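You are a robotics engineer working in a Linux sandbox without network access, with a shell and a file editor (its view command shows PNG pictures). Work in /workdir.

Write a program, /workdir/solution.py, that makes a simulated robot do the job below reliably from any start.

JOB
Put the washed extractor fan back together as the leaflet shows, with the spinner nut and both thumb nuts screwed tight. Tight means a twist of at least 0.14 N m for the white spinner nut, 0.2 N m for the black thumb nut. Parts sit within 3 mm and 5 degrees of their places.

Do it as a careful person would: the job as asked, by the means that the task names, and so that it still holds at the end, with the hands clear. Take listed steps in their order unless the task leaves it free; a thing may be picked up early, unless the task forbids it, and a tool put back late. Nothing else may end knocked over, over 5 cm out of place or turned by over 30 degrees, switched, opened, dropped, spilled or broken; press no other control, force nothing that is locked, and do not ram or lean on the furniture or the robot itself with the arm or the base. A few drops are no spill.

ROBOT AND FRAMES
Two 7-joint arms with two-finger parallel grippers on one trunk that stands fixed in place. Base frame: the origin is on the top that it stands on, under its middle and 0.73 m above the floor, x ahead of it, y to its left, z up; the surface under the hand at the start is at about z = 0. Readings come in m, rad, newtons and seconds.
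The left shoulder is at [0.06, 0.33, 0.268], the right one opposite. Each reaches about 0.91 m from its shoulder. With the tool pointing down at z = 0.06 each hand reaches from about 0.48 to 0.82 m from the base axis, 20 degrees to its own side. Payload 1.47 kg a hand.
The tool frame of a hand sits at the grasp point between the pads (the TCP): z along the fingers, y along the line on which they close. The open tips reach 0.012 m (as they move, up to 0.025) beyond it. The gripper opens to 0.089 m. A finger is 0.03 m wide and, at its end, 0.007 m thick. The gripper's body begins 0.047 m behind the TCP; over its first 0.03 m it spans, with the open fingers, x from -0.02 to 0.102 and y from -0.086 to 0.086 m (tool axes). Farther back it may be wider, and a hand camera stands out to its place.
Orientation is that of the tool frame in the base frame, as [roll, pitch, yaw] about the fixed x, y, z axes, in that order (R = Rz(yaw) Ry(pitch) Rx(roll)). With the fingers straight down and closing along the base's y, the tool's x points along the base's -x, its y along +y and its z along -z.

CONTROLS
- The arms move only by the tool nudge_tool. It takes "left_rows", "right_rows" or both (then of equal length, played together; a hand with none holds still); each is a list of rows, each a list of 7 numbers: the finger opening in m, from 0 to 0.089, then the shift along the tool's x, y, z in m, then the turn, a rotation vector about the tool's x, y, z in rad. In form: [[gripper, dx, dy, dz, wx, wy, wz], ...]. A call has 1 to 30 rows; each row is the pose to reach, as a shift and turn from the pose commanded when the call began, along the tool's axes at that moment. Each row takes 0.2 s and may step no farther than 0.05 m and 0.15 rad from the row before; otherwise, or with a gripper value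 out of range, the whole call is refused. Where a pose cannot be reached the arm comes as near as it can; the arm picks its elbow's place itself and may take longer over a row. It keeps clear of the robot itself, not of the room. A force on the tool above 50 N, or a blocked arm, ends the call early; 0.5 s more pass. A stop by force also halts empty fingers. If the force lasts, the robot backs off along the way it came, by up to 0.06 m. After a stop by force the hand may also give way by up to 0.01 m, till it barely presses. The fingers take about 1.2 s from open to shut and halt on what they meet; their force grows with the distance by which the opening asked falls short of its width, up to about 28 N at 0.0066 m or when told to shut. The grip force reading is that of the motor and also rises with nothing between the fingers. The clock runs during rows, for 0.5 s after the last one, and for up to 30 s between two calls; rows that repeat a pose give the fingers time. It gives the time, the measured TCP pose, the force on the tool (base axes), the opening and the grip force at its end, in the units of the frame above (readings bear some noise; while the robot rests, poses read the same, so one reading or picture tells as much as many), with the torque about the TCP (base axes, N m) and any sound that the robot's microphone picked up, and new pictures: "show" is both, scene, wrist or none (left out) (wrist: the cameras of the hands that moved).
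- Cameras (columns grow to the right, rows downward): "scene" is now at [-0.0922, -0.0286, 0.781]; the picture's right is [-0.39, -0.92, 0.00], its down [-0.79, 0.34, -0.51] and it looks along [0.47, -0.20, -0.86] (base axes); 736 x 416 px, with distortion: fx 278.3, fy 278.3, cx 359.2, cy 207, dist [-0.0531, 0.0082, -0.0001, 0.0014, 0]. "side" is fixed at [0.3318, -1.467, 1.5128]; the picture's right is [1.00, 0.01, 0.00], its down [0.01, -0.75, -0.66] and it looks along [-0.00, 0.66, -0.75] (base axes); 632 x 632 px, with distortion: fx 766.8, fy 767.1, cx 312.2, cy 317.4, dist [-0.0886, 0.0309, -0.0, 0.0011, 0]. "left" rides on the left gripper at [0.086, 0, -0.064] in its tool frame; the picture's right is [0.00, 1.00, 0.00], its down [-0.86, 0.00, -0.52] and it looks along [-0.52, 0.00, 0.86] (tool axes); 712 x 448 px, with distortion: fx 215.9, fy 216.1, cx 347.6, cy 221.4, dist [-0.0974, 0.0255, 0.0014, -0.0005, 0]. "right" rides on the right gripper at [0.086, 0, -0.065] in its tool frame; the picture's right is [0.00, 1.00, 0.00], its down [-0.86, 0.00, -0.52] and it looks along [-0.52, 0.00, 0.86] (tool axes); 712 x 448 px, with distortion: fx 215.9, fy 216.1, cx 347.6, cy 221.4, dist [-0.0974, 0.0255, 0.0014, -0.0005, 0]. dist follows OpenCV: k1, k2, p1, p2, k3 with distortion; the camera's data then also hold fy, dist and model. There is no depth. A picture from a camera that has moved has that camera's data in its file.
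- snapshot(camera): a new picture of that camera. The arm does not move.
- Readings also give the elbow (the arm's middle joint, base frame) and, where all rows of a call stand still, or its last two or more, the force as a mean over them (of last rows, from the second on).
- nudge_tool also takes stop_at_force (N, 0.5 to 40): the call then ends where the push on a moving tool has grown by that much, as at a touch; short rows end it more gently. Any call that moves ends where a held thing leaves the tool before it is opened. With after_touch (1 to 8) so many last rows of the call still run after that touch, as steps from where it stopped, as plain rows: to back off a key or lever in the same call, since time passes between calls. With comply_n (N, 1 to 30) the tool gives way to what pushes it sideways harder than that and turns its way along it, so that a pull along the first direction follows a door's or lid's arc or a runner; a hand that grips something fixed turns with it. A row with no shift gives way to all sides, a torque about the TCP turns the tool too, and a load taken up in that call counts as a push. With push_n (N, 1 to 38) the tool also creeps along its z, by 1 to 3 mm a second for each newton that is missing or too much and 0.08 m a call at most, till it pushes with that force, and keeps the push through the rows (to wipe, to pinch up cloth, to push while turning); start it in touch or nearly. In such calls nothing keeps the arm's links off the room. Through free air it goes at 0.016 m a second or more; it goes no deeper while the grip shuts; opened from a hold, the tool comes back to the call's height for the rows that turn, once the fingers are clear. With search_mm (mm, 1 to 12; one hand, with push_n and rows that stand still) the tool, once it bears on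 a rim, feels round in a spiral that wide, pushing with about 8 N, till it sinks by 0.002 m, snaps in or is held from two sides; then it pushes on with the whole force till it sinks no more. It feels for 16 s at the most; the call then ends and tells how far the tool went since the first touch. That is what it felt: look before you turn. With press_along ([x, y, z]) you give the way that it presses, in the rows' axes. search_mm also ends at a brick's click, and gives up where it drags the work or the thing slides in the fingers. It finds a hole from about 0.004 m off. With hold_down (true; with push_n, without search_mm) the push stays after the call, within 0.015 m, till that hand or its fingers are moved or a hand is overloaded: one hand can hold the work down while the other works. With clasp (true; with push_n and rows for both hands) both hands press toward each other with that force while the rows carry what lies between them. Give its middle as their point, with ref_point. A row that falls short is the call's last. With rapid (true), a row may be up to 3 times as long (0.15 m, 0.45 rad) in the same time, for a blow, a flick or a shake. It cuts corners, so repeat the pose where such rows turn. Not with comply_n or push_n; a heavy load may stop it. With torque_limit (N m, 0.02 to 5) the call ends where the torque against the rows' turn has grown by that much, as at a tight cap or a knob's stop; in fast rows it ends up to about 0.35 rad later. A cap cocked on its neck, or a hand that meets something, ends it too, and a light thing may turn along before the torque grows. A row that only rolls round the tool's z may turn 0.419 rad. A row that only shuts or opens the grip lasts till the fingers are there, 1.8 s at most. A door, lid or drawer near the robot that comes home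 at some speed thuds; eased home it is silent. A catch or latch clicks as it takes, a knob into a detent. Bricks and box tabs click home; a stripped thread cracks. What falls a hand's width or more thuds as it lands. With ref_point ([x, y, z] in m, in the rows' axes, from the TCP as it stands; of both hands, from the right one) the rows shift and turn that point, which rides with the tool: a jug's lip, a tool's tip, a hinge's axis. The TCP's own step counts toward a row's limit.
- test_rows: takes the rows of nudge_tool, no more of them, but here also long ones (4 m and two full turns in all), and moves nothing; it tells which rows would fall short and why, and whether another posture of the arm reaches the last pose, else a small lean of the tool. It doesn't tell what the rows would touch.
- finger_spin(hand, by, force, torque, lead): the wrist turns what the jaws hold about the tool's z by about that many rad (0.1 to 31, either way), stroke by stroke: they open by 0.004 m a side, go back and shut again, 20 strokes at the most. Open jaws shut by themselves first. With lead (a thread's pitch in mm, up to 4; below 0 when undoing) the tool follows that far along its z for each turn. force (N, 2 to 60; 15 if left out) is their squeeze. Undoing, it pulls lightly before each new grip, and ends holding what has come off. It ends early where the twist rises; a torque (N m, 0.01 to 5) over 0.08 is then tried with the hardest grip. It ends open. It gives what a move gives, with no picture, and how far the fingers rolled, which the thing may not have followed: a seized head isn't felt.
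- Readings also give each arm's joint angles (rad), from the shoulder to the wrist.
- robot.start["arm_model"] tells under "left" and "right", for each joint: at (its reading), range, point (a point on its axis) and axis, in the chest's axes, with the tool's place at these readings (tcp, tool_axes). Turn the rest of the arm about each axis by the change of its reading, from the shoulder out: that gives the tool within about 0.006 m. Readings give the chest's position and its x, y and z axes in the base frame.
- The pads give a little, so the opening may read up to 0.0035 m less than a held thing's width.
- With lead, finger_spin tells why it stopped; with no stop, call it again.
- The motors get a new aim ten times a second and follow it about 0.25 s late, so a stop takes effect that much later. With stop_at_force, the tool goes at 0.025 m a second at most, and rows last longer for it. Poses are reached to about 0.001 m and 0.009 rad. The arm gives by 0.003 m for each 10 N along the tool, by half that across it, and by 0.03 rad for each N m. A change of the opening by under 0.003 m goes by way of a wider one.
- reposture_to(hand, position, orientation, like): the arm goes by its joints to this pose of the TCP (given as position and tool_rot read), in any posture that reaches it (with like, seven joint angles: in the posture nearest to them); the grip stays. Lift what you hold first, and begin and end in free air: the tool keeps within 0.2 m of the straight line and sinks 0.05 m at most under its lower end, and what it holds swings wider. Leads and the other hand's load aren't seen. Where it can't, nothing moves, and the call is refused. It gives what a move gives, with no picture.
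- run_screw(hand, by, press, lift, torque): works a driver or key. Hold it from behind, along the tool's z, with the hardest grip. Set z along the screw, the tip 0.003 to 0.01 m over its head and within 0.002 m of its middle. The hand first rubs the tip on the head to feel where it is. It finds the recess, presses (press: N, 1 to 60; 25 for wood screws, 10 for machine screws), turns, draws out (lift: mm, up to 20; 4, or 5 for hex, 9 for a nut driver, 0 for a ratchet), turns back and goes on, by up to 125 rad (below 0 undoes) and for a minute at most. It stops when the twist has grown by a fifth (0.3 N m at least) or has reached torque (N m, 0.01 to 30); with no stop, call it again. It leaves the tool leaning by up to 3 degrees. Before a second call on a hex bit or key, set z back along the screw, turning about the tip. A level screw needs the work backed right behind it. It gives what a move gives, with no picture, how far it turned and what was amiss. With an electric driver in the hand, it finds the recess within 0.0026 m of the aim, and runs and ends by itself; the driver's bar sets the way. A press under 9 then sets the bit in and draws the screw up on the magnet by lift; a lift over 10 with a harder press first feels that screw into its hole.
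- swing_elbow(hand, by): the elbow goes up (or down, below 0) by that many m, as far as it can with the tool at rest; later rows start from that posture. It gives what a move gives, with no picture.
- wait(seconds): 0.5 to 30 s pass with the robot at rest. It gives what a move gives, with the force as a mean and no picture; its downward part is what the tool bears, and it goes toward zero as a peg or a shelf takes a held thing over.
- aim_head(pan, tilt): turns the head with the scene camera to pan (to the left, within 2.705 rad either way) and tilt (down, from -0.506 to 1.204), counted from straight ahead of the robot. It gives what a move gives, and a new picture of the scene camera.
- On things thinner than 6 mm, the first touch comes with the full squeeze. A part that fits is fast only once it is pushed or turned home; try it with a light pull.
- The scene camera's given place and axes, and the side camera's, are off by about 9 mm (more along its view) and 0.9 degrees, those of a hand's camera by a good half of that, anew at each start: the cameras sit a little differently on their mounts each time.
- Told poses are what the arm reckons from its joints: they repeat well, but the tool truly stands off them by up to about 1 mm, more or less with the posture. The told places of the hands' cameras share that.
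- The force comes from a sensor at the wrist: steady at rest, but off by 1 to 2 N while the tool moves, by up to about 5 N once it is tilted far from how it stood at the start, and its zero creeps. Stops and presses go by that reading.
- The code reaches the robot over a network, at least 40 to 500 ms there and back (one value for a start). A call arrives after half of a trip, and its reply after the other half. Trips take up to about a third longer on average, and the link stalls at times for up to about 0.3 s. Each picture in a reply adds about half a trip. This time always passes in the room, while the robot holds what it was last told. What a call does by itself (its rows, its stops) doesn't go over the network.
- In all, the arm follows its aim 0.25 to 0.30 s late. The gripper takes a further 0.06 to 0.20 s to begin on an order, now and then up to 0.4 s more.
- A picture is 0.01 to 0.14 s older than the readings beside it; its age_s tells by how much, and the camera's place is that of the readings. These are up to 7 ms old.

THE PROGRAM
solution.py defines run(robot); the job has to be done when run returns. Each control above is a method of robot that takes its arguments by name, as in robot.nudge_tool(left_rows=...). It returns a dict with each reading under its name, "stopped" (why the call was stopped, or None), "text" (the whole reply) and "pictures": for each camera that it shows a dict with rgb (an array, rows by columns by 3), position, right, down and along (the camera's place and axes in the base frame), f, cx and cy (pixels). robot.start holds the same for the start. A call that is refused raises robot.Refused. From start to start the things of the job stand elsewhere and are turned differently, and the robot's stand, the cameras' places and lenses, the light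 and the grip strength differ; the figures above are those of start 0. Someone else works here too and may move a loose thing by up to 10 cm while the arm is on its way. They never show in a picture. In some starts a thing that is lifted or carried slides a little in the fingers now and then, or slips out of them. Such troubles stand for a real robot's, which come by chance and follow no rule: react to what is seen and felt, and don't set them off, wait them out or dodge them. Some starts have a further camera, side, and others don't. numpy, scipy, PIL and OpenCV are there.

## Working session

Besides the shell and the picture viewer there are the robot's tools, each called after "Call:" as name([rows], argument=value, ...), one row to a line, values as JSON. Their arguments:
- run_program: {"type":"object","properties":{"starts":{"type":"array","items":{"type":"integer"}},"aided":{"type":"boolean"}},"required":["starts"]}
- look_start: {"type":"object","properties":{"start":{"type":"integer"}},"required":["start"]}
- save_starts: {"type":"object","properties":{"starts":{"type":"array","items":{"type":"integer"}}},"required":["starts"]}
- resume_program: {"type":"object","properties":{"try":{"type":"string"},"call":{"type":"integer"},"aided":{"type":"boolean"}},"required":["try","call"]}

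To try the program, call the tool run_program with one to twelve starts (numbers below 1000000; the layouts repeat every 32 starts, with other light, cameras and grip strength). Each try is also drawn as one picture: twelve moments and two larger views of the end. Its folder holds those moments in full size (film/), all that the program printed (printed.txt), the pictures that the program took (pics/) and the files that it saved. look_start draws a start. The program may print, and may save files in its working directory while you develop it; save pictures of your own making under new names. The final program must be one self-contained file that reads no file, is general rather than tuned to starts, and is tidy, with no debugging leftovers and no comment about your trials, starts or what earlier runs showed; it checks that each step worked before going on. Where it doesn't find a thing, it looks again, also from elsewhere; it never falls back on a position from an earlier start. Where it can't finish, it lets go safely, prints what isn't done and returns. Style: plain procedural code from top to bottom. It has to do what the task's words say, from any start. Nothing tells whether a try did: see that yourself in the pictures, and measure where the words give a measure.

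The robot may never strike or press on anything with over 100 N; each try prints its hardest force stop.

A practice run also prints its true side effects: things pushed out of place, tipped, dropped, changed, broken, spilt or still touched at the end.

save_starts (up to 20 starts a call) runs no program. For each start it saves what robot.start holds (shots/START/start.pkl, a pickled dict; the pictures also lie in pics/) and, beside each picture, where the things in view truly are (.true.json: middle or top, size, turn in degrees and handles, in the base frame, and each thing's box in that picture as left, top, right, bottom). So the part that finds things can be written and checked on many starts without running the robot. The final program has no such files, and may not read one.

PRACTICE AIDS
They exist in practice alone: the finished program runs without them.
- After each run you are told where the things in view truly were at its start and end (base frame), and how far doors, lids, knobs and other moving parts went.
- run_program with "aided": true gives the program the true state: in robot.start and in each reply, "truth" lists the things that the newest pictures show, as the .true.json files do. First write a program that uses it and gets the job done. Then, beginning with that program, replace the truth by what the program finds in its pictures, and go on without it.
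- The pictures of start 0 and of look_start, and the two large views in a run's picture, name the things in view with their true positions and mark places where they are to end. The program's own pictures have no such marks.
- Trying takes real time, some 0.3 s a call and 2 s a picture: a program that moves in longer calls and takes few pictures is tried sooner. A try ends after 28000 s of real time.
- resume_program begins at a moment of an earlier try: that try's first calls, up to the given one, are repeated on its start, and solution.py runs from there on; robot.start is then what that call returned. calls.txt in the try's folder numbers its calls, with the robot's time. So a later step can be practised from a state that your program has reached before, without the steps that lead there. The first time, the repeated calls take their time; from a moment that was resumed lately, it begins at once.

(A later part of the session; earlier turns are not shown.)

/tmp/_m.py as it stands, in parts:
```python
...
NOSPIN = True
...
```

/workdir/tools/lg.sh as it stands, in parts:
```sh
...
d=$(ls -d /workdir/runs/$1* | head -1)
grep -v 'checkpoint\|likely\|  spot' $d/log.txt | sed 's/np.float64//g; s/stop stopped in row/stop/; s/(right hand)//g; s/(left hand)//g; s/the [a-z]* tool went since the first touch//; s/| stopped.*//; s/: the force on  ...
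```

Call:
run_program(starts=[3,19,32,33,37,38,39,40,46,55,58,63], aided=true)

```text
start 3: the program ran to its end; ended at 862 s after 371 calls; force stops 0; side effects: none; picture: runs/028_start3/film.png
truly, at the start (base frame, m): extractor fan frame middle [0.307, -0.2, 0.057], turned -90.0 degrees; black shaft collar middle [0.403, -0.37, 0.01], turned -90.0 degrees; blue propeller middle [0.266, -0.415, 0.017], turned -90.0 degrees; orange oil trap middle [0.404, -0.585, 0.019], turned -111.0 degrees; white front panel middle [0.308, 0.054, 0.015], turned -90.0 degrees; cream louvre slat middle [0.202, -0.59, 0.014], turned -90.0 degrees; cream louvre slat middle [0.224, -0.59, 0.014], turned -90.0 degrees; cream louvre slat middle [0.246, -0.59, 0.014], turned -90.0 degrees; cream louvre slat middle [0.268, -0.59, 0.014], turned -90.0 degrees; cream louvre slat middle [0.29, -0.59, 0.014], turned -90.0 degrees; cream louvre slat middle [0.312, -0.59, 0.014], turned -90.0 degrees; cream louvre slat middle [0.334, -0.59, 0.014], turned -90.0 degrees; silver clamp bar middle [0.308, 0.259, 0.02], turned -90.0 degrees; silver clamp bar middle [0.308, 0.203, 0.02], turned -90.0 degrees; white spinner nut middle [0.403, -0.425, 0.014], turned -90.0 degrees; black thumb nut middle [0.498, -0.537, 0.008], turned 79.0 degrees
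truly, at the end (base frame, m): extractor fan frame middle [0.307, -0.2, 0.057], turned -90.0 degrees; blue propeller middle [0.329, -0.198, 0.053], turned -18.0 degrees; orange oil trap middle [0.197, -0.201, 0.059], turned 90.0 degrees; white front panel middle [0.33, -0.2, 0.095], turned -90.0 degrees; cream louvre slat middle [0.351, -0.2, 0.099], turned -90.0 degrees; cream louvre slat middle [0.395, -0.199, 0.099], turned -90.0 degrees; cream louvre slat middle [0.373, -0.199, 0.099], turned -90.0 degrees; cream louvre slat middle [0.308, -0.199, 0.099], turned -90.0 degrees; cream louvre slat middle [0.286, -0.199, 0.099], turned -90.0 degrees; cream louvre slat middle [0.264, -0.199, 0.099], turned -90.0 degrees; cream louvre slat middle [0.329, -0.199, 0.099], turned -90.0 degrees; silver clamp bar middle [0.33, -0.297, 0.106], turned -90.0 degrees; silver clamp bar middle [0.329, -0.102, 0.106], turned -89.0 degrees; white spinner nut middle [0.329, -0.2, 0.077], turned 56.0 degrees; black thumb nut middle [0.329, -0.102, 0.116], turned 117.0 degrees; black thumb nut middle [0.329, -0.298, 0.116], turned -121.0 degrees
the spinner nut is no longer where it was; trying again
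the slat has slid in the fingers; trying again

start 19: the program ran to its end; ended at 1273 s after 476 calls; force stops 0; side effects: none; picture: runs/028_start19/film.png
truly, at the start (base frame, m): extractor fan frame middle [0.307, 0.1, 0.057], turned -90.0 degrees; black shaft collar middle [0.398, -0.049, 0.01], turned 53.0 degrees; blue propeller middle [0.266, -0.115, 0.017], turned -90.0 degrees; orange oil trap middle [0.391, -0.284, 0.019], turned 131.0 degrees; white front panel middle [0.308, 0.354, 0.015], turned -90.0 degrees; cream louvre slat middle [0.202, -0.29, 0.014], turned -90.0 degrees; cream louvre slat middle [0.224, -0.29, 0.014], turned -90.0 degrees; cream louvre slat middle [0.246, -0.29, 0.014], turned -90.0 degrees; cream louvre slat middle [0.268, -0.29, 0.014], turned -90.0 degrees; cream louvre slat middle [0.29, -0.29, 0.014], turned -90.0 degrees; cream louvre slat middle [0.312, -0.29, 0.014], turned -90.0 degrees; cream louvre slat middle [0.334, -0.29, 0.014], turned -90.0 degrees; silver clamp bar middle [0.308, 0.559, 0.02], turned -90.0 degrees; silver clamp bar middle [0.308, 0.503, 0.02], turned -90.0 degrees; white spinner nut middle [0.52, -0.334, 0.01], turned -63.0 degrees; black thumb nut middle [0.084, -0.222, 0.008], turned -121.0 degrees
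truly, at the end (base frame, m): extractor fan frame middle [0.308, 0.1, 0.057], turned -90.0 degrees; blue propeller middle [0.327, 0.099, 0.053], turned 126.0 degrees; orange oil trap middle [0.197, 0.101, 0.059], turned -90.0 degrees; white front panel middle [0.329, 0.101, 0.095], turned -90.0 degrees; cream louvre slat middle [0.202, -0.29, 0.014], turned -90.0 degrees; cream louvre slat middle [0.224, -0.29, 0.014], turned -90.0 degrees; cream louvre slat middle [0.395, 0.101, 0.099], turned -90.0 degrees; cream louvre slat middle [0.268, -0.29, 0.014], turned -90.0 degrees; cream louvre slat middle [0.29, -0.29, 0.014], turned -90.0 degrees; cream louvre slat middle [0.312, -0.29, 0.014], turned -90.0 degrees; cream louvre slat middle [0.334, -0.29, 0.014], turned -90.0 degrees; silver clamp bar middle [0.329, 0.198, 0.106], turned 90.0 degrees; silver clamp bar middle [0.329, 0.003, 0.106], turned 90.0 degrees; white spinner nut middle [0.329, 0.1, 0.077], turned 64.0 degrees; black thumb nut middle [0.329, 0.198, 0.116], turned -137.0 degrees; black thumb nut middle [0.329, 0.002, 0.116], turned 134.0 degrees
the collar is no longer where it was; trying again
the propeller is no longer where it was; trying again
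the right hand was stopped on its way (stopped in row 2 (right hand): the held thing left the tool; the commanded pose is now the measured one); trying again
the slat has slid in the fingers; trying again
no hold is within reach; trying again
no hold is within reach; trying again
no hold is within reach; trying again
no hold is within reach; trying again
no hold is within reach; trying again
no hold is within reach; trying again
no hold is within reach; trying again
no hold is within reach; trying again
no hold is within reach; trying again
no hold is within reach; trying again
no hold is within reach; trying again
no hold is within reach; trying again
no hold is within reach; trying again
no hold is within reach; trying again
no hold is within reach; trying again
no hold is within reach; trying again
no hold is within reach; trying again
no hold is within reach; trying again
no hold is within reach; trying again
no hold is within reach; trying again
no hold is within reach; trying again
no hold is within reach; trying again
no hold is within reach; trying again
no hold is within reach; trying again
no hold is within reach; trying again
no hold is within reach; trying again
no hold is within reach; trying again
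no hold is within reach; trying again
no hold is within reach; trying again
no hold is within reach; trying again
no hold is within reach; trying again
no hold is within reach; trying again
no hold is within reach; trying again
no hold is within reach; trying again
no hold is within reach; trying again
no hold is within reach; trying again
no hold is within reach; trying again
no hold is within reach; trying again
no hold is within reach; trying again
no hold is within reach; trying again
no hold is within reach; trying again
no hold is within reach; trying again

start 32: the program ran to its end; ended at 1307 s after 566 calls; force stops 0; side effects: none; picture: runs/028_start32/film.png
truly, at the start (base frame, m): extractor fan frame middle [0.301, -0.201, 0.057], turned -90.0 degrees; black shaft collar middle [0.156, -0.462, 0.006], turned -16.0 degrees; blue propeller middle [0.266, -0.415, 0.017], turned -90.0 degrees; orange oil trap middle [0.376, -0.384, 0.019], turned 82.0 degrees; white front panel middle [0.308, 0.054, 0.015], turned -90.0 degrees; cream louvre slat middle [0.202, -0.59, 0.014], turned -90.0 degrees; cream louvre slat middle [0.224, -0.59, 0.014], turned -90.0 degrees; cream louvre slat middle [0.246, -0.59, 0.014], turned -90.0 degrees; cream louvre slat middle [0.268, -0.59, 0.014], turned -90.0 degrees; cream louvre slat middle [0.29, -0.59, 0.014], turned -90.0 degrees; cream louvre slat middle [0.312, -0.59, 0.014], turned -90.0 degrees; cream louvre slat middle [0.334, -0.59, 0.014], turned -90.0 degrees; silver clamp bar middle [0.308, 0.259, 0.02], turned -90.0 degrees; silver clamp bar middle [0.308, 0.203, 0.02], turned -90.0 degrees; white spinner nut middle [0.526, -0.532, 0.01], turned -6.0 degrees; black thumb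 nut middle [0.399, -0.516, 0.012], turned 44.0 degrees
truly, at the end (base frame, m): extractor fan frame middle [0.301, -0.2, 0.057], turned -90.0 degrees; black shaft collar middle [0.04, -0.425, 0.011], turned 20.0 degrees; blue propeller middle [0.32, -0.199, 0.041], turned 68.0 degrees; orange oil trap middle [0.19, -0.2, 0.059], turned -90.0 degrees; white front panel middle [0.323, -0.201, 0.095], turned -89.0 degrees; cream louvre slat middle [0.155, -0.6, 0.01], turned -101.0 degrees; cream louvre slat middle [0.183, -0.605, 0.013], turned -100.0 degrees; cream louvre slat middle [0.206, -0.607, 0.012], turned -95.0 degrees; cream louvre slat middle [0.344, -0.2, 0.099], turned -89.0 degrees; cream louvre slat middle [0.323, -0.2, 0.099], turned -89.0 degrees; cream louvre slat middle [0.366, -0.199, 0.099], turned -89.0 degrees; cream louvre slat middle [0.388, -0.199, 0.099], turned -89.0 degrees; silver clamp bar middle [0.322, -0.102, 0.106], turned -89.0 degrees; silver clamp bar middle [0.324, -0.298, 0.106], turned -89.0 degrees; white spinner nut middle [0.322, -0.2, 0.077], turned 150.0 degrees; black thumb nut middle [0.322, -0.102, 0.116], turned -31.0 degrees
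a finger came down on something beside the collar; trying again
a finger came down on something beside the collar; trying again
a finger came down on something beside the collar; trying again
the collar slipped out of the fingers; trying again
the collar is not to be found; trying again
the slat has slid in the fingers; trying again
the slat has slid in the fingers; trying again
a finger came down on something beside the slat; trying again
the slat is no longer where it was; trying again
the slat is no longer where it was; trying again
the slat is no longer where it was; trying again
the slat is no longer where it was; trying again
the slat is no longer where it was; trying again
the slat is no longer where it was; trying again
a finger came down on something beside the slat; trying again
the slat is no longer where it was; trying again
the slat is no longer where it was; trying again
the slat is no longer where it was; trying again
the slat is no longer where it was; trying again
the slat is no longer where it was; trying again
a finger came down on something beside the slat; trying again
a finger came down on something beside the slat; trying again
the slat is no longer where it was; trying again
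a finger came down on something beside the slat; trying again
a finger came down on something beside the slat; trying again
a finger came down on something beside the slat; trying again
the slat is no longer where it was; trying again
the slat is no longer where it was; trying again

start 33: the program ran to its end; ended at 840 s after 377 calls; force stops 0; side effects: none; picture: runs/028_start33/film.png
truly, at the start (base frame, m): extractor fan frame middle [0.357, 0.05, 0.057], turned -90.0 degrees; black shaft collar middle [0.191, -0.243, 0.006], turned -161.0 degrees; blue propeller middle [0.316, -0.165, 0.017], turned -90.0 degrees; orange oil trap middle [0.44, -0.394, 0.019], turned 16.0 degrees; white front panel middle [0.358, 0.304, 0.015], turned -90.0 degrees; cream louvre slat middle [0.252, -0.34, 0.014], turned -90.0 degrees; cream louvre slat middle [0.274, -0.34, 0.014], turned -90.0 degrees; cream louvre slat middle [0.296, -0.34, 0.014], turned -90.0 degrees; cream louvre slat middle [0.318, -0.34, 0.014], turned -90.0 degrees; cream louvre slat middle [0.34, -0.34, 0.014], turned -90.0 degrees; cream louvre slat middle [0.362, -0.34, 0.014], turned -90.0 degrees; cream louvre slat middle [0.384, -0.34, 0.014], turned -90.0 degrees; silver clamp bar middle [0.358, 0.509, 0.02], turned -90.0 degrees; silver clamp bar middle [0.358, 0.453, 0.02], turned -90.0 degrees; white spinner nut middle [0.182, -0.045, 0.01], turned 73.0 degrees; black thumb nut middle [0.563, -0.32, 0.008], turned -122.0 degrees
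truly, at the end (base frame, m): extractor fan frame middle [0.358, 0.05, 0.057], turned -90.0 degrees; black shaft collar middle [0.379, 0.05, 0.034], turned -53.0 degrees; blue propeller middle [0.379, 0.053, 0.053], turned -8.0 degrees; orange oil trap middle [0.247, 0.05, 0.059], turned 90.0 degrees; white front panel middle [0.379, 0.05, 0.095], turned -90.0 degrees; cream louvre slat middle [0.358, 0.051, 0.099], turned -90.0 degrees; cream louvre slat middle [0.424, 0.051, 0.099], turned -90.0 degrees; cream louvre slat middle [0.402, 0.051, 0.099], turned -90.0 degrees; cream louvre slat middle [0.336, 0.052, 0.099], turned -90.0 degrees; cream louvre slat middle [0.446, 0.05, 0.099], turned -90.0 degrees; cream louvre slat middle [0.379, 0.051, 0.099], turned -90.0 degrees; cream louvre slat middle [0.314, 0.052, 0.099], turned -90.0 degrees; silver clamp bar middle [0.378, -0.047, 0.106], turned -90.0 degrees; silver clamp bar middle [0.38, 0.148, 0.106], turned -91.0 degrees; white spinner nut middle [0.379, 0.05, 0.077], turned -150.0 degrees; black thumb nut middle [0.379, -0.048, 0.116], turned -93.0 degrees
the slat has slid in the fingers; trying again

start 37: the program ran to its end; ended at 1079 s after 467 calls; force stops 0; side effects: none; picture: runs/028_start37/film.png
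truly, at the start (base frame, m): extractor fan frame middle [0.307, -0.2, 0.057], turned -90.0 degrees; black shaft collar middle [0.132, -0.458, 0.006], turned -4.0 degrees; blue propeller middle [0.266, -0.415, 0.017], turned -90.0 degrees; orange oil trap middle [0.405, -0.625, 0.019], turned -90.0 degrees; white front panel middle [0.308, 0.054, 0.015], turned -90.0 degrees; cream louvre slat middle [0.202, -0.59, 0.014], turned -90.0 degrees; cream louvre slat middle [0.224, -0.59, 0.014], turned -90.0 degrees; cream louvre slat middle [0.246, -0.59, 0.014], turned -90.0 degrees; cream louvre slat middle [0.268, -0.59, 0.014], turned -90.0 degrees; cream louvre slat middle [0.29, -0.59, 0.014], turned -90.0 degrees; cream louvre slat middle [0.312, -0.59, 0.014], turned -90.0 degrees; cream louvre slat middle [0.334, -0.59, 0.014], turned -90.0 degrees; silver clamp bar middle [0.308, 0.259, 0.02], turned -90.0 degrees; silver clamp bar middle [0.308, 0.203, 0.02], turned -90.0 degrees; white spinner nut middle [0.39, -0.422, 0.014], turned 93.0 degrees; black thumb nut middle [0.51, -0.595, 0.008], turned -51.0 degrees
truly, at the end (base frame, m): extractor fan frame middle [0.307, -0.2, 0.057], turned -90.0 degrees; black shaft collar middle [0.328, -0.2, 0.034], turned 135.0 degrees; blue propeller middle [0.328, -0.197, 0.053], turned -2.0 degrees; orange oil trap middle [0.196, -0.2, 0.059], turned 90.0 degrees; white front panel middle [0.329, -0.199, 0.095], turned -90.0 degrees; cream louvre slat middle [0.395, -0.198, 0.099], turned -90.0 degrees; cream louvre slat middle [0.373, -0.198, 0.099], turned -90.0 degrees; cream louvre slat middle [0.444, -0.2, 0.002], turned -100.0 degrees; cream louvre slat middle [0.307, -0.198, 0.099], turned -90.0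 degrees; cream louvre slat middle [0.329, -0.198, 0.099], turned -90.0 degrees; cream louvre slat middle [0.351, -0.198, 0.099], turned -90.0 degrees; cream louvre slat middle [0.285, -0.199, 0.099], turned -90.0 degrees; silver clamp bar middle [0.329, -0.102, 0.106], turned -90.0 degrees; silver clamp bar middle [0.329, -0.297, 0.106], turned -90.0 degrees; white spinner nut middle [0.329, -0.2, 0.077], turned -144.0 degrees; black thumb nut middle [0.329, -0.298, 0.116], turned -12.0 degrees
a finger came down on something beside the slat; trying again
the slat has slid in the fingers; trying again
the right hand was stopped on its way (stopped in row 5 (right hand): the held thing left the tool; the commanded pose is now the measured one); trying again
the slat is no longer where it was; trying again
the slat is no longer where it was; trying again
the slat is no longer where it was; trying again
the slat is no longer where it was; trying again
the slat is no longer where it was; trying again
the slat is no longer where it was; trying again
the slat is no longer where it was; trying again
the thumb nut has slid in the fingers; trying again

start 38: the program ran to its end; ended at 1011 s after 456 calls; force stops 0; side effects: none; picture: runs/028_start38/film.png
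truly, at the start (base frame, m): extractor fan frame middle [0.307, -0.2, 0.057], turned -90.0 degrees; black shaft collar middle [0.386, -0.48, 0.01], turned -167.0 degrees; blue propeller middle [0.266, -0.415, 0.017], turned -90.0 degrees; orange oil trap middle [0.526, -0.562, 0.015], turned 101.0 degrees; white front panel middle [0.303, 0.059, 0.015], turned -91.0 degrees; cream louvre slat middle [0.202, -0.59, 0.014], turned -90.0 degrees; cream louvre slat middle [0.224, -0.59, 0.014], turned -90.0 degrees; cream louvre slat middle [0.246, -0.59, 0.014], turned -90.0 degrees; cream louvre slat middle [0.268, -0.59, 0.014], turned -90.0 degrees; cream louvre slat middle [0.29, -0.59, 0.014], turned -90.0 degrees; cream louvre slat middle [0.312, -0.59, 0.014], turned -90.0 degrees; cream louvre slat middle [0.334, -0.59, 0.014], turned -90.0 degrees; silver clamp bar middle [0.307, 0.264, 0.02], turned -91.0 degrees; silver clamp bar middle [0.306, 0.208, 0.02], turned -91.0 degrees; white spinner nut middle [0.133, -0.523, 0.01], turned -15.0 degrees; black thumb nut middle [0.118, -0.224, 0.008], turned -134.0 degrees
truly, at the end (base frame, m): extractor fan frame middle [0.307, -0.2, 0.057], turned -90.0 degrees; black shaft collar middle [0.329, -0.2, 0.034], turned 93.0 degrees; blue propeller middle [0.329, -0.197, 0.053], turned 3.0 degrees; orange oil trap middle [0.195, -0.202, 0.059], turned -90.0 degrees; white front panel middle [0.328, -0.2, 0.095], turned -89.0 degrees; cream louvre slat middle [0.395, -0.198, 0.099], turned -89.0 degrees; cream louvre slat middle [0.373, -0.199, 0.099], turned -89.0 degrees; cream louvre slat middle [0.262, -0.202, 0.099], turned -89.0 degrees; cream louvre slat middle [0.329, -0.2, 0.099], turned -89.0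 degrees; cream louvre slat middle [0.351, -0.2, 0.099], turned -89.0 degrees; cream louvre slat middle [0.306, -0.199, 0.099], turned -89.0 degrees; cream louvre slat middle [0.284, -0.199, 0.099], turned -89.0 degrees; silver clamp bar middle [0.328, -0.102, 0.106], turned -89.0 degrees; silver clamp bar middle [0.329, -0.299, 0.106], turned -89.0 degrees; white spinner nut middle [0.328, -0.2, 0.077], turned -143.0 degrees; black thumb nut middle [0.328, -0.298, 0.116], turned 90.0 degrees
the slat has slid in the fingers; trying again
the slat has slid in the fingers; trying again
the slat has slid in the fingers; trying again
the slat has slid in the fingers; trying again
the slat has slid in the fingers; trying again
the slat has slid in the fingers; trying again
the slat has slid in the fingers; trying again

start 39: the program ran to its end; ended at 896 s after 399 calls; force stops 0; side effects: none; picture: runs/028_start39/film.png
truly, at the start (base frame, m): extractor fan frame middle [0.357, -0.2, 0.057], turned -90.0 degrees; black shaft collar middle [0.453, -0.571, 0.01], turned 124.0 degrees; blue propeller middle [0.316, -0.415, 0.017], turned -90.0 degrees; orange oil trap middle [0.541, -0.645, 0.015], turned -154.0 degrees; white front panel middle [0.358, 0.054, 0.015], turned -90.0 degrees; cream louvre slat middle [0.252, -0.59, 0.014], turned -90.0 degrees; cream louvre slat middle [0.274, -0.59, 0.014], turned -90.0 degrees; cream louvre slat middle [0.296, -0.59, 0.014], turned -90.0 degrees; cream louvre slat middle [0.318, -0.59, 0.014], turned -90.0 degrees; cream louvre slat middle [0.34, -0.59, 0.014], turned -90.0 degrees; cream louvre slat middle [0.362, -0.59, 0.014], turned -90.0 degrees; cream louvre slat middle [0.384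, -0.59, 0.014], turned -90.0 degrees; silver clamp bar middle [0.358, 0.259, 0.02], turned -90.0 degrees; silver clamp bar middle [0.249, 0.204, 0.021], turned -89.0 degrees; white spinner nut middle [0.442, -0.438, 0.014], turned -128.0 degrees; black thumb nut middle [0.564, -0.509, 0.008], turned -99.0 degrees
truly, at the end (base frame, m): extractor fan frame middle [0.356, -0.2, 0.057], turned -90.0 degrees; blue propeller middle [0.377, -0.202, 0.053], turned 149.0 degrees; orange oil trap middle [0.245, -0.2, 0.059], turned 91.0 degrees; white front panel middle [0.377, -0.199, 0.095], turned -90.0 degrees; cream louvre slat middle [0.311, -0.198, 0.099], turned -89.0 degrees; cream louvre slat middle [0.333, -0.198, 0.099], turned -90.0 degrees; cream louvre slat middle [0.377, -0.198, 0.099], turned -89.0 degrees; cream louvre slat middle [0.356, -0.199, 0.099], turned -89.0 degrees; cream louvre slat middle [0.443, -0.198, 0.099], turned -90.0 degrees; cream louvre slat middle [0.421, -0.198, 0.099], turned -90.0 degrees; cream louvre slat middle [0.399, -0.198, 0.099], turned -89.0 degrees; silver clamp bar middle [0.378, -0.297, 0.106], turned -90.0 degrees; silver clamp bar middle [0.377, -0.101, 0.106], turned -90.0 degrees; white spinner nut middle [0.377, -0.2, 0.077], turned 16.0 degrees; black thumb nut middle [0.377, -0.102, 0.116], turned -48.0 degrees; black thumb nut middle [0.378, -0.298, 0.116], turned -91.0 degrees
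the collar has slid in the fingers; trying again
the slat has slid in the fingers; trying again

start 40: the program ran to its end; ended at 1257 s after 543 calls; force stops 0; side effects: none; picture: runs/028_start40/film.png
truly, at the start (base frame, m): extractor fan frame middle [0.357, 0.05, 0.057], turned -90.0 degrees; black shaft collar middle [0.417, -0.4, 0.01], turned -14.0 degrees; blue propeller middle [0.316, -0.165, 0.017], turned -90.0 degrees; orange oil trap middle [0.562, -0.367, 0.015], turned -91.0 degrees; white front panel middle [0.358, 0.304, 0.015], turned -90.0 degrees; cream louvre slat middle [0.252, -0.34, 0.014], turned -90.0 degrees; cream louvre slat middle [0.274, -0.34, 0.014], turned -90.0 degrees; cream louvre slat middle [0.296, -0.34, 0.014], turned -90.0 degrees; cream louvre slat middle [0.318, -0.34, 0.014], turned -90.0 degrees; cream louvre slat middle [0.34, -0.34, 0.014], turned -90.0 degrees; cream louvre slat middle [0.362, -0.34, 0.014], turned -90.0 degrees; cream louvre slat middle [0.384, -0.34, 0.014], turned -90.0 degrees; silver clamp bar middle [0.358, 0.509, 0.02], turned -90.0 degrees; silver clamp bar middle [0.358, 0.453, 0.02], turned -90.0 degrees; white spinner nut middle [0.18, -0.237, 0.01], turned 5.0 degrees; black thumb nut middle [0.463, -0.334, 0.012], turned -34.0 degrees
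truly, at the end (base frame, m): extractor fan frame middle [0.357, 0.05, 0.057], turned -90.0 degrees; black shaft collar middle [0.379, 0.05, 0.034], turned 46.0 degrees; blue propeller middle [0.376, 0.049, 0.053], turned 120.0 degrees; orange oil trap middle [0.246, 0.051, 0.059], turned 90.0 degrees; white front panel middle [0.377, 0.049, 0.095], turned -90.0 degrees; cream louvre slat middle [0.443, 0.049, 0.099], turned -90.0 degrees; cream louvre slat middle [0.4, 0.05, 0.099], turned -90.0 degrees; cream louvre slat middle [0.356, 0.05, 0.099], turned -90.0 degrees; cream louvre slat middle [0.422, 0.05, 0.099], turned -90.0 degrees; cream louvre slat middle [0.378, 0.05, 0.099], turned -90.0 degrees; cream louvre slat middle [0.334, 0.05, 0.099], turned -90.0 degrees; cream louvre slat middle [0.311, 0.049, 0.099], turned -90.0 degrees; silver clamp bar middle [0.378, 0.148, 0.106], turned -90.0 degrees; silver clamp bar middle [0.378, -0.049, 0.106], turned -90.0 degrees; white spinner nut middle [0.378, 0.05, 0.077], turned 81.0 degrees; black thumb nut middle [0.378, -0.048, 0.116], turned -93.0 degrees
the propeller is no longer where it was; trying again
the left hand was stopped on its way (stopped in row 1 (left hand): the held thing left the tool; the commanded pose is now the measured one); trying again
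the slat has slid in the fingers; trying again
a finger came down on something beside the slat; trying again
the slat has slid in the fingers; trying again
the slat has slid in the fingers; trying again
a finger came down on something beside the slat; trying again
the thumb nut has not caught its thread; trying again
the right hand was stopped on its way (out of reach); trying again
the right hand was stopped on its way (out of reach); trying again
the right hand was stopped on its way (out of reach); trying again

start 46: the program ran to its end; ended at 1005 s after 464 calls; force stops 0; side effects: none; picture: runs/028_start46/film.png
truly, at the start (base frame, m): extractor fan frame middle [0.307, -0.2, 0.057], turned -90.0 degrees; black shaft collar middle [0.403, -0.37, 0.01], turned -90.0 degrees; blue propeller middle [0.266, -0.415, 0.017], turned -90.0 degrees; orange oil trap middle [0.405, -0.625, 0.019], turned -90.0 degrees; white front panel middle [0.303, 0.059, 0.015], turned -91.0 degrees; cream louvre slat middle [0.202, -0.59, 0.014], turned -90.0 degrees; cream louvre slat middle [0.224, -0.59, 0.014], turned -90.0 degrees; cream louvre slat middle [0.246, -0.59, 0.014], turned -90.0 degrees; cream louvre slat middle [0.268, -0.59, 0.014], turned -90.0 degrees; cream louvre slat middle [0.29, -0.59, 0.014], turned -90.0 degrees; cream louvre slat middle [0.312, -0.59, 0.014], turned -90.0 degrees; cream louvre slat middle [0.334, -0.59, 0.014], turned -90.0 degrees; silver clamp bar middle [0.306, 0.264, 0.02], turned -91.0 degrees; silver clamp bar middle [0.305, 0.208, 0.02], turned -91.0 degrees; white spinner nut middle [0.134, -0.396, 0.01], turned -145.0 degrees; black thumb nut middle [0.151, -0.492, 0.008], turned -63.0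 degrees
truly, at the end (base frame, m): extractor fan frame middle [0.306, -0.202, 0.057], turned -91.0 degrees; black shaft collar middle [0.328, -0.202, 0.034], turned -172.0 degrees; blue propeller middle [0.327, -0.2, 0.053], turned 55.0 degrees; orange oil trap middle [0.196, -0.201, 0.059], turned 90.0 degrees; white front panel middle [0.328, -0.202, 0.095], turned -91.0 degrees; cream louvre slat middle [0.35, -0.202, 0.099], turned -91.0 degrees; cream louvre slat middle [0.328, -0.201, 0.099], turned -91.0 degrees; cream louvre slat middle [0.283, -0.2, 0.099], turned -91.0 degrees; cream louvre slat middle [0.372, -0.201, 0.099], turned -91.0 degrees; cream louvre slat middle [0.394, -0.202, 0.099], turned -91.0 degrees; cream louvre slat middle [0.305, -0.201, 0.099], turned -91.0 degrees; cream louvre slat middle [0.262, -0.201, 0.099], turned -91.0 degrees; silver clamp bar middle [0.327, -0.299, 0.106], turned -91.0 degrees; silver clamp bar middle [0.329, -0.104, 0.106], turned -91.0 degrees; white spinner nut middle [0.328, -0.202, 0.077], turned -127.0 degrees; black thumb nut middle [0.148, -0.496, 0.008], turned -68.0 degrees
the propeller slipped out of the fingers; trying again
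the slat slipped out of the fingers; trying again
the slat has slid in the fingers; trying again
the slat has slid in the fingers; trying again
the fingers did not close on the thumb nut; trying again
the fingers did not close on the thumb nut; trying again
a finger came down on something beside the thumb nut; trying again
the fingers did not close on the thumb nut; trying again
a finger came down on something beside the thumb nut; trying again
a finger came down on something beside the thumb nut; trying again
a finger came down on something beside the thumb nut; trying again

start 55: the program ran to its end; ended at 1102 s after 463 calls; force stops 0; side effects: none; picture: runs/028_start55/film.png
truly, at the start (base frame, m): extractor fan frame middle [0.357, 0.05, 0.057], turned -90.0 degrees; black shaft collar middle [0.425, -0.097, 0.01], turned 77.0 degrees; blue propeller middle [0.316, -0.165, 0.017], turned -90.0 degrees; orange oil trap middle [0.455, -0.375, 0.019], turned -90.0 degrees; white front panel middle [0.358, 0.304, 0.015], turned -90.0 degrees; cream louvre slat middle [0.252, -0.34, 0.014], turned -90.0 degrees; cream louvre slat middle [0.274, -0.34, 0.014], turned -90.0 degrees; cream louvre slat middle [0.296, -0.34, 0.014], turned -90.0 degrees; cream louvre slat middle [0.318, -0.34, 0.014], turned -90.0 degrees; cream louvre slat middle [0.34, -0.34, 0.014], turned -90.0 degrees; cream louvre slat middle [0.362, -0.34, 0.014], turned -90.0 degrees; cream louvre slat middle [0.384, -0.34, 0.014], turned -90.0 degrees; silver clamp bar middle [0.358, 0.509, 0.02], turned -90.0 degrees; silver clamp bar middle [0.358, 0.453, 0.02], turned -90.0 degrees; white spinner nut middle [0.139, -0.134, 0.01], turned 137.0 degrees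; black thumb nut middle [0.551, -0.251, 0.008], turned 11.0 degrees
truly, at the end (base frame, m): extractor fan frame middle [0.358, 0.05, 0.057], turned -90.0 degrees; black shaft collar middle [0.378, 0.05, 0.034], turned 12.0 degrees; blue propeller middle [0.381, 0.051, 0.053], turned -78.0 degrees; orange oil trap middle [0.246, 0.05, 0.059], turned 90.0 degrees; white front panel middle [0.38, 0.051, 0.095], turned -90.0 degrees; cream louvre slat middle [0.359, 0.051, 0.099], turned -90.0 degrees; cream louvre slat middle [0.314, 0.051, 0.099], turned -90.0 degrees; cream louvre slat middle [0.402, 0.052, 0.099], turned -90.0 degrees; cream louvre slat middle [0.446, 0.051, 0.099], turned -90.0 degrees; cream louvre slat middle [0.336, 0.051, 0.099], turned -90.0 degrees; cream louvre slat middle [0.38, 0.051, 0.099], turned -90.0 degrees; cream louvre slat middle [0.424, 0.052, 0.099], turned -90.0 degrees; silver clamp bar middle [0.379, 0.148, 0.106], turned -90.0 degrees; silver clamp bar middle [0.38, -0.048, 0.106], turned -90.0 degrees; white spinner nut middle [0.379, 0.05, 0.077], turned -118.0 degrees; black thumb nut middle [0.379, -0.048, 0.116], turned -1.0 degrees
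a finger came down on something beside the collar; trying again
a finger came down on something beside the collar; trying again
a finger came down on something beside the slat; trying again
the slat has slid in the fingers; trying again
a finger came down on something beside the slat; trying again
a finger came down on something beside the slat; trying again
the clamp bar does not go into its place; trying again

start 58: the program ran to its end; ended at 1019 s after 401 calls; force stops 0; side effects: none; picture: runs/028_start58/film.png
truly, at the start (base frame, m): extractor fan frame middle [0.307, -0.2, 0.057], turned -90.0 degrees; black shaft collar middle [0.109, -0.192, 0.006], turned 11.0 degrees; blue propeller middle [0.266, -0.415, 0.017], turned -90.0 degrees; orange oil trap middle [0.507, -0.635, 0.015], turned -131.0 degrees; white front panel middle [0.308, 0.054, 0.015], turned -90.0 degrees; cream louvre slat middle [0.202, -0.59, 0.014], turned -90.0 degrees; cream louvre slat middle [0.224, -0.59, 0.014], turned -90.0 degrees; cream louvre slat middle [0.246, -0.59, 0.014], turned -90.0 degrees; cream louvre slat middle [0.268, -0.59, 0.014], turned -90.0 degrees; cream louvre slat middle [0.29, -0.59, 0.014], turned -90.0 degrees; cream louvre slat middle [0.312, -0.59, 0.014], turned -90.0 degrees; cream louvre slat middle [0.334, -0.59, 0.014], turned -90.0 degrees; silver clamp bar middle [0.308, 0.259, 0.02], turned -90.0 degrees; silver clamp bar middle [0.308, 0.203, 0.02], turned -90.0 degrees; white spinner nut middle [0.006, -0.495, 0.01], turned -6.0 degrees; black thumb nut middle [0.37, -0.512, 0.012], turned 134.0 degrees
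truly, at the end (base frame, m): extractor fan frame middle [0.307, -0.2, 0.057], turned -90.0 degrees; blue propeller middle [0.33, -0.198, 0.053], turned -33.0 degrees; orange oil trap middle [0.196, -0.199, 0.059], turned 90.0 degrees; white front panel middle [0.329, -0.199, 0.095], turned -90.0 degrees; cream louvre slat middle [0.373, -0.199, 0.099], turned -90.0 degrees; cream louvre slat middle [0.395, -0.199, 0.099], turned -90.0 degrees; cream louvre slat middle [0.263, -0.199, 0.099], turned -90.0 degrees; cream louvre slat middle [0.307, -0.199, 0.099], turned -90.0 degrees; cream louvre slat middle [0.351, -0.198, 0.099], turned -90.0 degrees; cream louvre slat middle [0.329, -0.199, 0.099], turned -90.0 degrees; cream louvre slat middle [0.285, -0.198, 0.099], turned -90.0 degrees; silver clamp bar middle [0.33, -0.102, 0.106], turned -90.0 degrees; silver clamp bar middle [0.33, -0.297, 0.106], turned -90.0 degrees; white spinner nut middle [0.329, -0.2, 0.077], turned 14.0 degrees; black thumb nut middle [0.329, -0.298, 0.116], turned 89.0 degrees; black thumb nut middle [0.329, -0.102, 0.116], turned -1.0 degrees
a finger came down on something beside the slat; trying again
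the slat has slid in the fingers; trying again

start 63: the program ran to its end; ended at 1071 s after 466 calls; force stops 0; side effects: none; picture: runs/028_start63/film.png
truly, at the start (base frame, m): extractor fan frame middle [0.307, 0.0, 0.057], turned -90.0 degrees; black shaft collar middle [0.118, -0.001, 0.006], turned -29.0 degrees; blue propeller middle [0.253, -0.205, 0.017], turned -169.0 degrees; orange oil trap middle [0.377, -0.419, 0.019], turned 92.0 degrees; white front panel middle [0.308, 0.254, 0.015], turned -90.0 degrees; cream louvre slat middle [0.202, -0.39, 0.014], turned -90.0 degrees; cream louvre slat middle [0.224, -0.39, 0.014], turned -90.0 degrees; cream louvre slat middle [0.246, -0.39, 0.014], turned -90.0 degrees; cream louvre slat middle [0.268, -0.39, 0.014], turned -90.0 degrees; cream louvre slat middle [0.29, -0.39, 0.014], turned -90.0 degrees; cream louvre slat middle [0.312, -0.39, 0.014], turned -90.0 degrees; cream louvre slat middle [0.334, -0.39, 0.014], turned -90.0 degrees; silver clamp bar middle [0.308, 0.459, 0.02], turned -90.0 degrees; silver clamp bar middle [0.308, 0.403, 0.02], turned -90.0 degrees; white spinner nut middle [0.508, -0.315, 0.01], turned 113.0 degrees; black thumb nut middle [0.479, -0.418, 0.008], turned 30.0 degrees
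truly, at the end (base frame, m): extractor fan frame middle [0.307, 0.0, 0.057], turned -90.0 degrees; black shaft collar middle [0.118, -0.001, 0.006], turned -29.0 degrees; blue propeller middle [0.33, -0.002, 0.041], turned -146.0 degrees; orange oil trap middle [0.196, 0.001, 0.059], turned -90.0 degrees; white front panel middle [0.328, 0.0, 0.095], turned -90.0 degrees; cream louvre slat middle [0.201, -0.39, 0.014], turned -90.0 degrees; cream louvre slat middle [0.223, -0.39, 0.014], turned -90.0 degrees; cream louvre slat middle [0.394, 0.0, 0.099], turned -90.0 degrees; cream louvre slat middle [0.328, 0.0, 0.099], turned -90.0 degrees; cream louvre slat middle [0.371, 0.0, 0.099], turned -90.0 degrees; cream louvre slat middle [0.349, 0.0, 0.099], turned -90.0 degrees; cream louvre slat middle [0.306, 0.0, 0.099], turned -90.0 degrees; silver clamp bar middle [0.328, -0.098, 0.106], turned -90.0 degrees; silver clamp bar middle [0.328, 0.098, 0.106], turned -90.0 degrees; white spinner nut middle [0.329, 0.0, 0.077], turned -162.0 degrees; black thumb nut middle [0.329, -0.098, 0.116], turned -46.0 degrees
the collar is no longer where it was; trying again
the collar is no longer where it was; trying again
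the collar is no longer where it was; trying again
the collar is no longer where it was; trying again
the collar is no longer where it was; trying again
the collar is no longer where it was; trying again
the collar is no longer where it was; trying again
the slat has slid in the fingers; trying again
no hold is within reach; trying again
no hold is within reach; trying again
no hold is within reach; trying again
no hold is within reach; trying again
no hold is within reach; trying again
no hold is within reach; trying again
no hold is within reach; trying again
no hold is within reach; trying again
no hold is within reach; trying again
no hold is within reach; trying again
no hold is within reach; trying again
no hold is within reach; trying again
no hold is within reach; trying again
no hold is within reach; trying again
no hold is within reach; trying again
no hold is within reach; trying again
no hold is within reach; trying again
no hold is within reach; trying again
```

```bash
cd /workdir; awk 'NR%6==1' /tmp/mem.log | cut -c1-100 | tail -22
for s in 3 19 32 33 37 38 39 40 46 55 58 63; do echo "== $s"; grep -h TROUBLE runs/028_start$s/log.txt | grep -v "no hold\|no longer" | sed 's/ M\[[^]]*\]//; s/stop stopped in row/stop/; s/  */ /g' | cut -c1-170; done
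```

```text
18:36:47 Mem: 3984 351 3652 13 203 3633 1 0.08 0.41 0.43 1/127 5472
18:42:47 Mem: 3984 1594 1973 13 643 2390 25 2.47 1.04 0.63 2/180 5619
18:48:47 Mem: 3984 1568 2309 13 334 2416 25 0.19 0.74 0.68 1/187 5670
18:54:48 Mem: 3984 1811 1386 13 1023 2173 25 3.37 2.06 1.21 2/189 5715
19:00:49 Mem: 3984 1825 1318 13 1081 2159 25 6.49 7.02 3.85 2/187 5759
19:06:49 Mem: 3984 1814 1148 13 1266 2170 25 4.33 5.83 4.39 3/188 5802
19:12:49 Mem: 3984 1382 2007 13 836 2601 17 1.54 3.17 3.67 3/170 5883
19:18:50 Mem: 3984 763 2798 13 663 3220 7 0.26 1.36 2.70 1/145 5973
== 3
[475 c171 v48] TROUBLE the slat has slid in the fingers [ 393.6 -200. 141.4 -90. ] F[ 0.1 -0.3 -0.3] gap 3.8 grip 26.2 stop None
== 19
[133 c70 v24] TROUBLE the right hand was stopped on its way (stopped in row 2 (right hand): the held thing left the tool; the commanded pose is now the measured one) [ 33
[533 c183 v54] TROUBLE the slat has slid in the fingers [394.2 99.4 142.8 -90.4] F[ 0.3 -0.2 -0.2] gap 4.0 grip 25.7 stop None
== 32
[67 c37 v14] TROUBLE a finger came down on something beside the collar [ 156.8 -466.1 52.7 -89.9] F[0.2 0. 0.2] gap 36.4 grip 0.2 stop None
[87 c47 v17] TROUBLE a finger came down on something beside the collar [ 159.1 -460.8 42. 15. ] F[-0.6 1. 2.1] gap 36.0 grip 0.1 stop 6 (right hand): the force on the too
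[107 c57 v20] TROUBLE a finger came down on something beside the collar [ 158.4 -461.8 59.7 -27.7] F[ 0. -0.2 0.2] gap 35.6 grip 0.0 stop None
[132 c68 v23] TROUBLE the collar slipped out of the fingers [ 155.5 -472.9 67. -93.2] F[ 0.5 0.3 -4.4] gap 26.7 grip 27.7 stop None
[236 c127 v52] TROUBLE the collar is not to be found [545.1 77.5 174.7 -53.8] F[ 0.6 -0.3 0.2] gap 88.8 grip 0.2 stop None
[612 c240 v82] TROUBLE the slat has slid in the fingers [ 388.3 -200.7 142.1 -90.3] F[ 0. -0.2 0.1] gap 4.1 grip 26.1 stop None
[660 c265 v88] TROUBLE the slat has slid in the fingers [ 369.1 -201.1 146.7 -90.3] F[-0.1 -0.2 0.1] gap 4.1 grip 25.6 stop None
[772 c323 v101] TROUBLE a finger came down on something beside the slat [ 199.1 -607.3 40.2 -95.3] F[ 0.4 -0.5 1.9] gap 10.4 grip 0.0 stop 7 (right hand): the force on th
[891 c374 v122] TROUBLE a finger came down on something beside the slat [ 199.8 -607.2 40. -95.2] F[-0.3 0.1 2.1] gap 9.2 grip 0.0 stop 7 (right hand): the force on the t
[998 c420 v141] TROUBLE a finger came down on something beside the slat [ 200. -606.9 40.2 -95. ] F[ 0.4 -0.5 2. ] gap 10.4 grip 0.0 stop 7 (right hand): the force on the
[1018 c429 v144] TROUBLE a finger came down on something beside the slat [ 199.5 -606.1 40.1 -95.3] F[-0.2 0.2 1.8] gap 9.9 grip 0.1 stop 7 (right hand): the force on the
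[1058 c447 v151] TROUBLE a finger came down on something beside the slat [ 200. -605.9 39.3 -95.1] F[-0.1 -0.2 0.2] gap 9.9 grip 0.0 stop 7 (right hand): the force on the
[1082 c458 v155] TROUBLE a finger came down on something beside the slat [ 201.7 -605.5 38.2 -95.1] F[-0.2 0.3 1.4] gap 9.2 grip 0.0 stop 7 (right hand): the force on the
[1102 c467 v158] TROUBLE a finger came down on something beside the slat [ 150. -596.9 36.4 -100.8] F[ 0.3 -0.3 1. ] gap 9.7 grip 0.1 stop 7 (right hand): the force on th
== 33
[462 c169 v47] TROUBLE the slat has slid in the fingers [446.9 48.9 142.9 -90.3] F[ 0.9 -0.1 0.4] gap 4.0 grip 22.9 stop None
== 37
[483 c168 v46] TROUBLE a finger came down on something beside the slat [ 225.8 -590. 40.2 -90. ] F[-0.9 -0.8 0.8] gap 10.0 grip 0.0 stop 7 (right hand): the force on the 
[510 c181 v50] TROUBLE the slat has slid in the fingers [ 395.8 -199.4 143.9 -90.3] F[-0.9 -1.1 -0.5] gap 4.0 grip 25.8 stop None
[520 c189 v51] TROUBLE the right hand was stopped on its way (stopped in row 5 (right hand): the held thing left the tool; the commanded pose is now the measured one) [ 3
[1023 c436 v119] TROUBLE the thumb nut has slid in the fingers [ 330.7 -103. 162. 45.3] F[-0.4 -0.6 -0.6] gap 26.0 grip 27.2 stop None
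== 38
[496 c169 v45] TROUBLE the slat has slid in the fingers [ 395.1 -199.4 142.6 -90.1] F[-0.5 0.5 -0.3] gap 4.1 grip 26.4 stop None
[539 c194 v51] TROUBLE the slat has slid in the fingers [ 373. -202.5 143.4 -89.9] F[ 0. 0.8 -0.4] gap 4.1 grip 26.5 stop None
[584 c219 v57] TROUBLE the slat has slid in the fingers [ 350.7 -202.1 144.3 -90.1] F[ 0. 0.2 -0.5] gap 4.1 grip 25.8 stop None
[631 c246 v63] TROUBLE the slat has slid in the fingers [ 329.3 -201. 143.4 -89.6] F[-0.2 0.3 -0.4] gap 4.1 grip 26.2 stop None
[674 c272 v69] TROUBLE the slat has slid in the fingers [ 306.3 -201.2 143.8 -89.9] F[-0.2 0.3 -0.6] gap 4.1 grip 26.0 stop None
[716 c297 v75] TROUBLE the slat has slid in the fingers [ 284.4 -201.9 144.2 -90. ] F[-0.2 0.8 -0.5] gap 4.1 grip 25.7 stop None
[768 c325 v81] TROUBLE the slat has slid in the fingers [ 262.3 -200.7 142.6 -89.8] F[-0.7 0.8 -0.5] gap 4.1 grip 26.0 stop None
== 39
[68 c41 v15] TROUBLE the collar has slid in the fingers [ 377. -199.1 121.4 -0.2] F[0.1 0. 0. ] gap 22.3 grip 28.1 stop None
[510 c196 v59] TROUBLE the slat has slid in the fingers [ 445.1 -200.2 143.9 -90.3] F[-0.4 -0.3 0.4] gap 4.1 grip 26.2 stop None
== 40
[514 c174 v45] TROUBLE the left hand was stopped on its way (stopped in row 1 (left hand): the held thing left the tool; the commanded pose is now the measured one) [357.
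[585 c204 v53] TROUBLE the slat has slid in the fingers [444.5 50.1 142.6 -90.4] F[ 0.4 0.7 -0.1] gap 3.8 grip 25.8 stop None
[664 c242 v62] TROUBLE a finger came down on something beside the slat [ 276.5 -339.6 40.8 -90. ] F[-0.3 1.1 1.2] gap 9.3 grip 0.1 stop 7 (right hand): the force on the t
[692 c255 v66] TROUBLE the slat has slid in the fingers [405.6 50. 143.9 -90.4] F[-0.1 0.7 0.1] gap 3.8 grip 26.0 stop None
[738 c281 v72] TROUBLE the slat has slid in the fingers [382. 50.1 143.2 -89.9] F[0.1 0.4 0.2] gap 3.8 grip 26.0 stop None
[816 c323 v81] TROUBLE a finger came down on something beside the slat [ 365.5 -339.7 40.3 -90.1] F[ 0.1 0.9 -0.1] gap 9.9 grip 0.1 stop 7 (right hand): the force on the 
[1034 c425 v101] TROUBLE the thumb nut has not caught its thread [382.3 -51.5 145.3 -68.8] F[-0.4 1.1 0.2] gap 26.9 grip 28.2 stop None
[1112 c467 v109] TROUBLE the right hand was stopped on its way (out of reach) [393.3 121.5 202.9 40.6] F[0.2 1.3 0. ] gap 25.0 grip 27.8 stop None
[1147 c485 v112] TROUBLE the right hand was stopped on its way (out of reach) [397.1 119.4 193.5 40. ] F[-0.3 1.3 0.1] gap 25.0 grip 27.2 stop None
[1182 c503 v115] TROUBLE the right hand was stopped on its way (out of reach) [396.5 120.4 194. 40. ] F[0.1 1.1 0.5] gap 25.0 grip 27.7 stop None
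== 46
[92 c57 v18] TROUBLE the propeller slipped out of the fingers [ 261.9 -415.6 82.6 -75.1] F[-0.3 0.2 0. ] gap 30.8 grip 1.6 stop None
[488 c185 v49] TROUBLE the slat slipped out of the fingers [ 288.7 -589.9 71.4 -90.4] F[-0.2 0.3 0. ] gap 0.0 grip 21.4 stop None
[511 c198 v53] TROUBLE the slat has slid in the fingers [ 395.1 -202. 142.3 -90.8] F[-0.4 0.3 0.4] gap 4.0 grip 25.9 stop None
[754 c316 v79] TROUBLE the slat has slid in the fingers [ 263.3 -200.7 142.4 -90.8] F[-0.4 0.4 0.4] gap 4.0 grip 25.7 stop None
[900 c401 v96] TROUBLE the fingers did not close on the thumb nut [ 146.2 -495.5 39.1 -165.1] F[0.1 0.2 0.3] gap 38.1 grip 0.1 stop None
[921 c412 v99] TROUBLE the fingers did not close on the thumb nut [ 152.3 -496. 30.8 -90.2] F[-0.6 0.4 0.1] gap 38.1 grip 0.0 stop None
[935 c423 v103] TROUBLE a finger came down on something beside the thumb nut [ 145.2 -497.9 38. -164.5] F[0.4 1.5 2.1] gap 37.6 grip 0.1 stop 7 (right hand): the force on
[955 c434 v106] TROUBLE the fingers did not close on the thumb nut [ 149.8 -496.5 31.4 -90.1] F[0.2 0.4 0.3] gap 38.5 grip 0.0 stop None
[970 c443 v109] TROUBLE a finger came down on something beside the thumb nut [ 147.9 -497.4 38.2 -104.9] F[ 0.1 -0.1 1.8] gap 38.5 grip 0.9 stop 7 (right hand): the force
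[985 c452 v112] TROUBLE a finger came down on something beside the thumb nut [ 147.1 -496. 38.2 -45.2] F[-0.2 0. 2.4] gap 38.5 grip 0.1 stop 7 (right hand): the force on 
[1000 c461 v115] TROUBLE a finger came down on something beside the thumb nut [ 142.9 -497.9 38.3 -164.8] F[0.5 0.3 1.3] gap 37.6 grip 0.1 stop 7 (right hand): the force 
== 55
[78 c41 v16] TROUBLE a finger came down on something beside the collar [ 427.9 -101.2 38.6 -75.2] F[-0.3 0. 1. ] gap 35.7 grip 0.1 stop 7 (right hand): the force on the t
[92 c50 v19] TROUBLE a finger came down on something beside the collar [ 427.3 -100.8 38.3 -74.9] F[-0.4 -0.1 1.7] gap 35.7 grip 0.1 stop 7 (right hand): the force on the
[526 c193 v54] TROUBLE a finger came down on something beside the slat [ 321.1 -337.4 39.6 -89.8] F[ 0.5 -0.4 -0.7] gap 9.9 grip 0.1 stop 7 (right hand): the force on the
[552 c206 v58] TROUBLE the slat has slid in the fingers [443.8 50.5 143.1 -90.5] F[ 0.3 -0.6 -0.8] gap 4.1 grip 25.4 stop None
[694 c278 v75] TROUBLE a finger came down on something beside the slat [ 256.3 -338.1 40. -89.9] F[ 0.5 -0.2 -0.7] gap 9.9 grip 0.1 stop 7 (right hand): the force on the 
[712 c287 v78] TROUBLE a finger came down on something beside the slat [ 256.1 -336.9 39.9 -89.9] F[0.4 0. 0.2] gap 10.5 grip 0.1 stop 7 (right hand): the force on the to
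[925 c376 v98] TROUBLE the clamp bar does not go into its place [338.1 152.7 144. -0.7] F[-2.5 1. 5.8] gap 13.9 grip 27.5 stop None
== 58
[549 c184 v48] TROUBLE a finger came down on something beside the slat [ 223.1 -590.6 40. -89.8] F[-0.1 -0.3 0.1] gap 10.4 grip 0.0 stop 7 (right hand): the force on the 
[578 c197 v52] TROUBLE the slat has slid in the fingers [ 395.6 -200. 143.1 -90.3] F[-0.1 -0.1 0. ] gap 4.0 grip 25.6 stop None
== 63
[556 c227 v62] TROUBLE the slat has slid in the fingers [394.1 0.1 142. -90.2] F[ 0.1 0.1 -0.3] gap 4.0 grip 20.4 stop None
```

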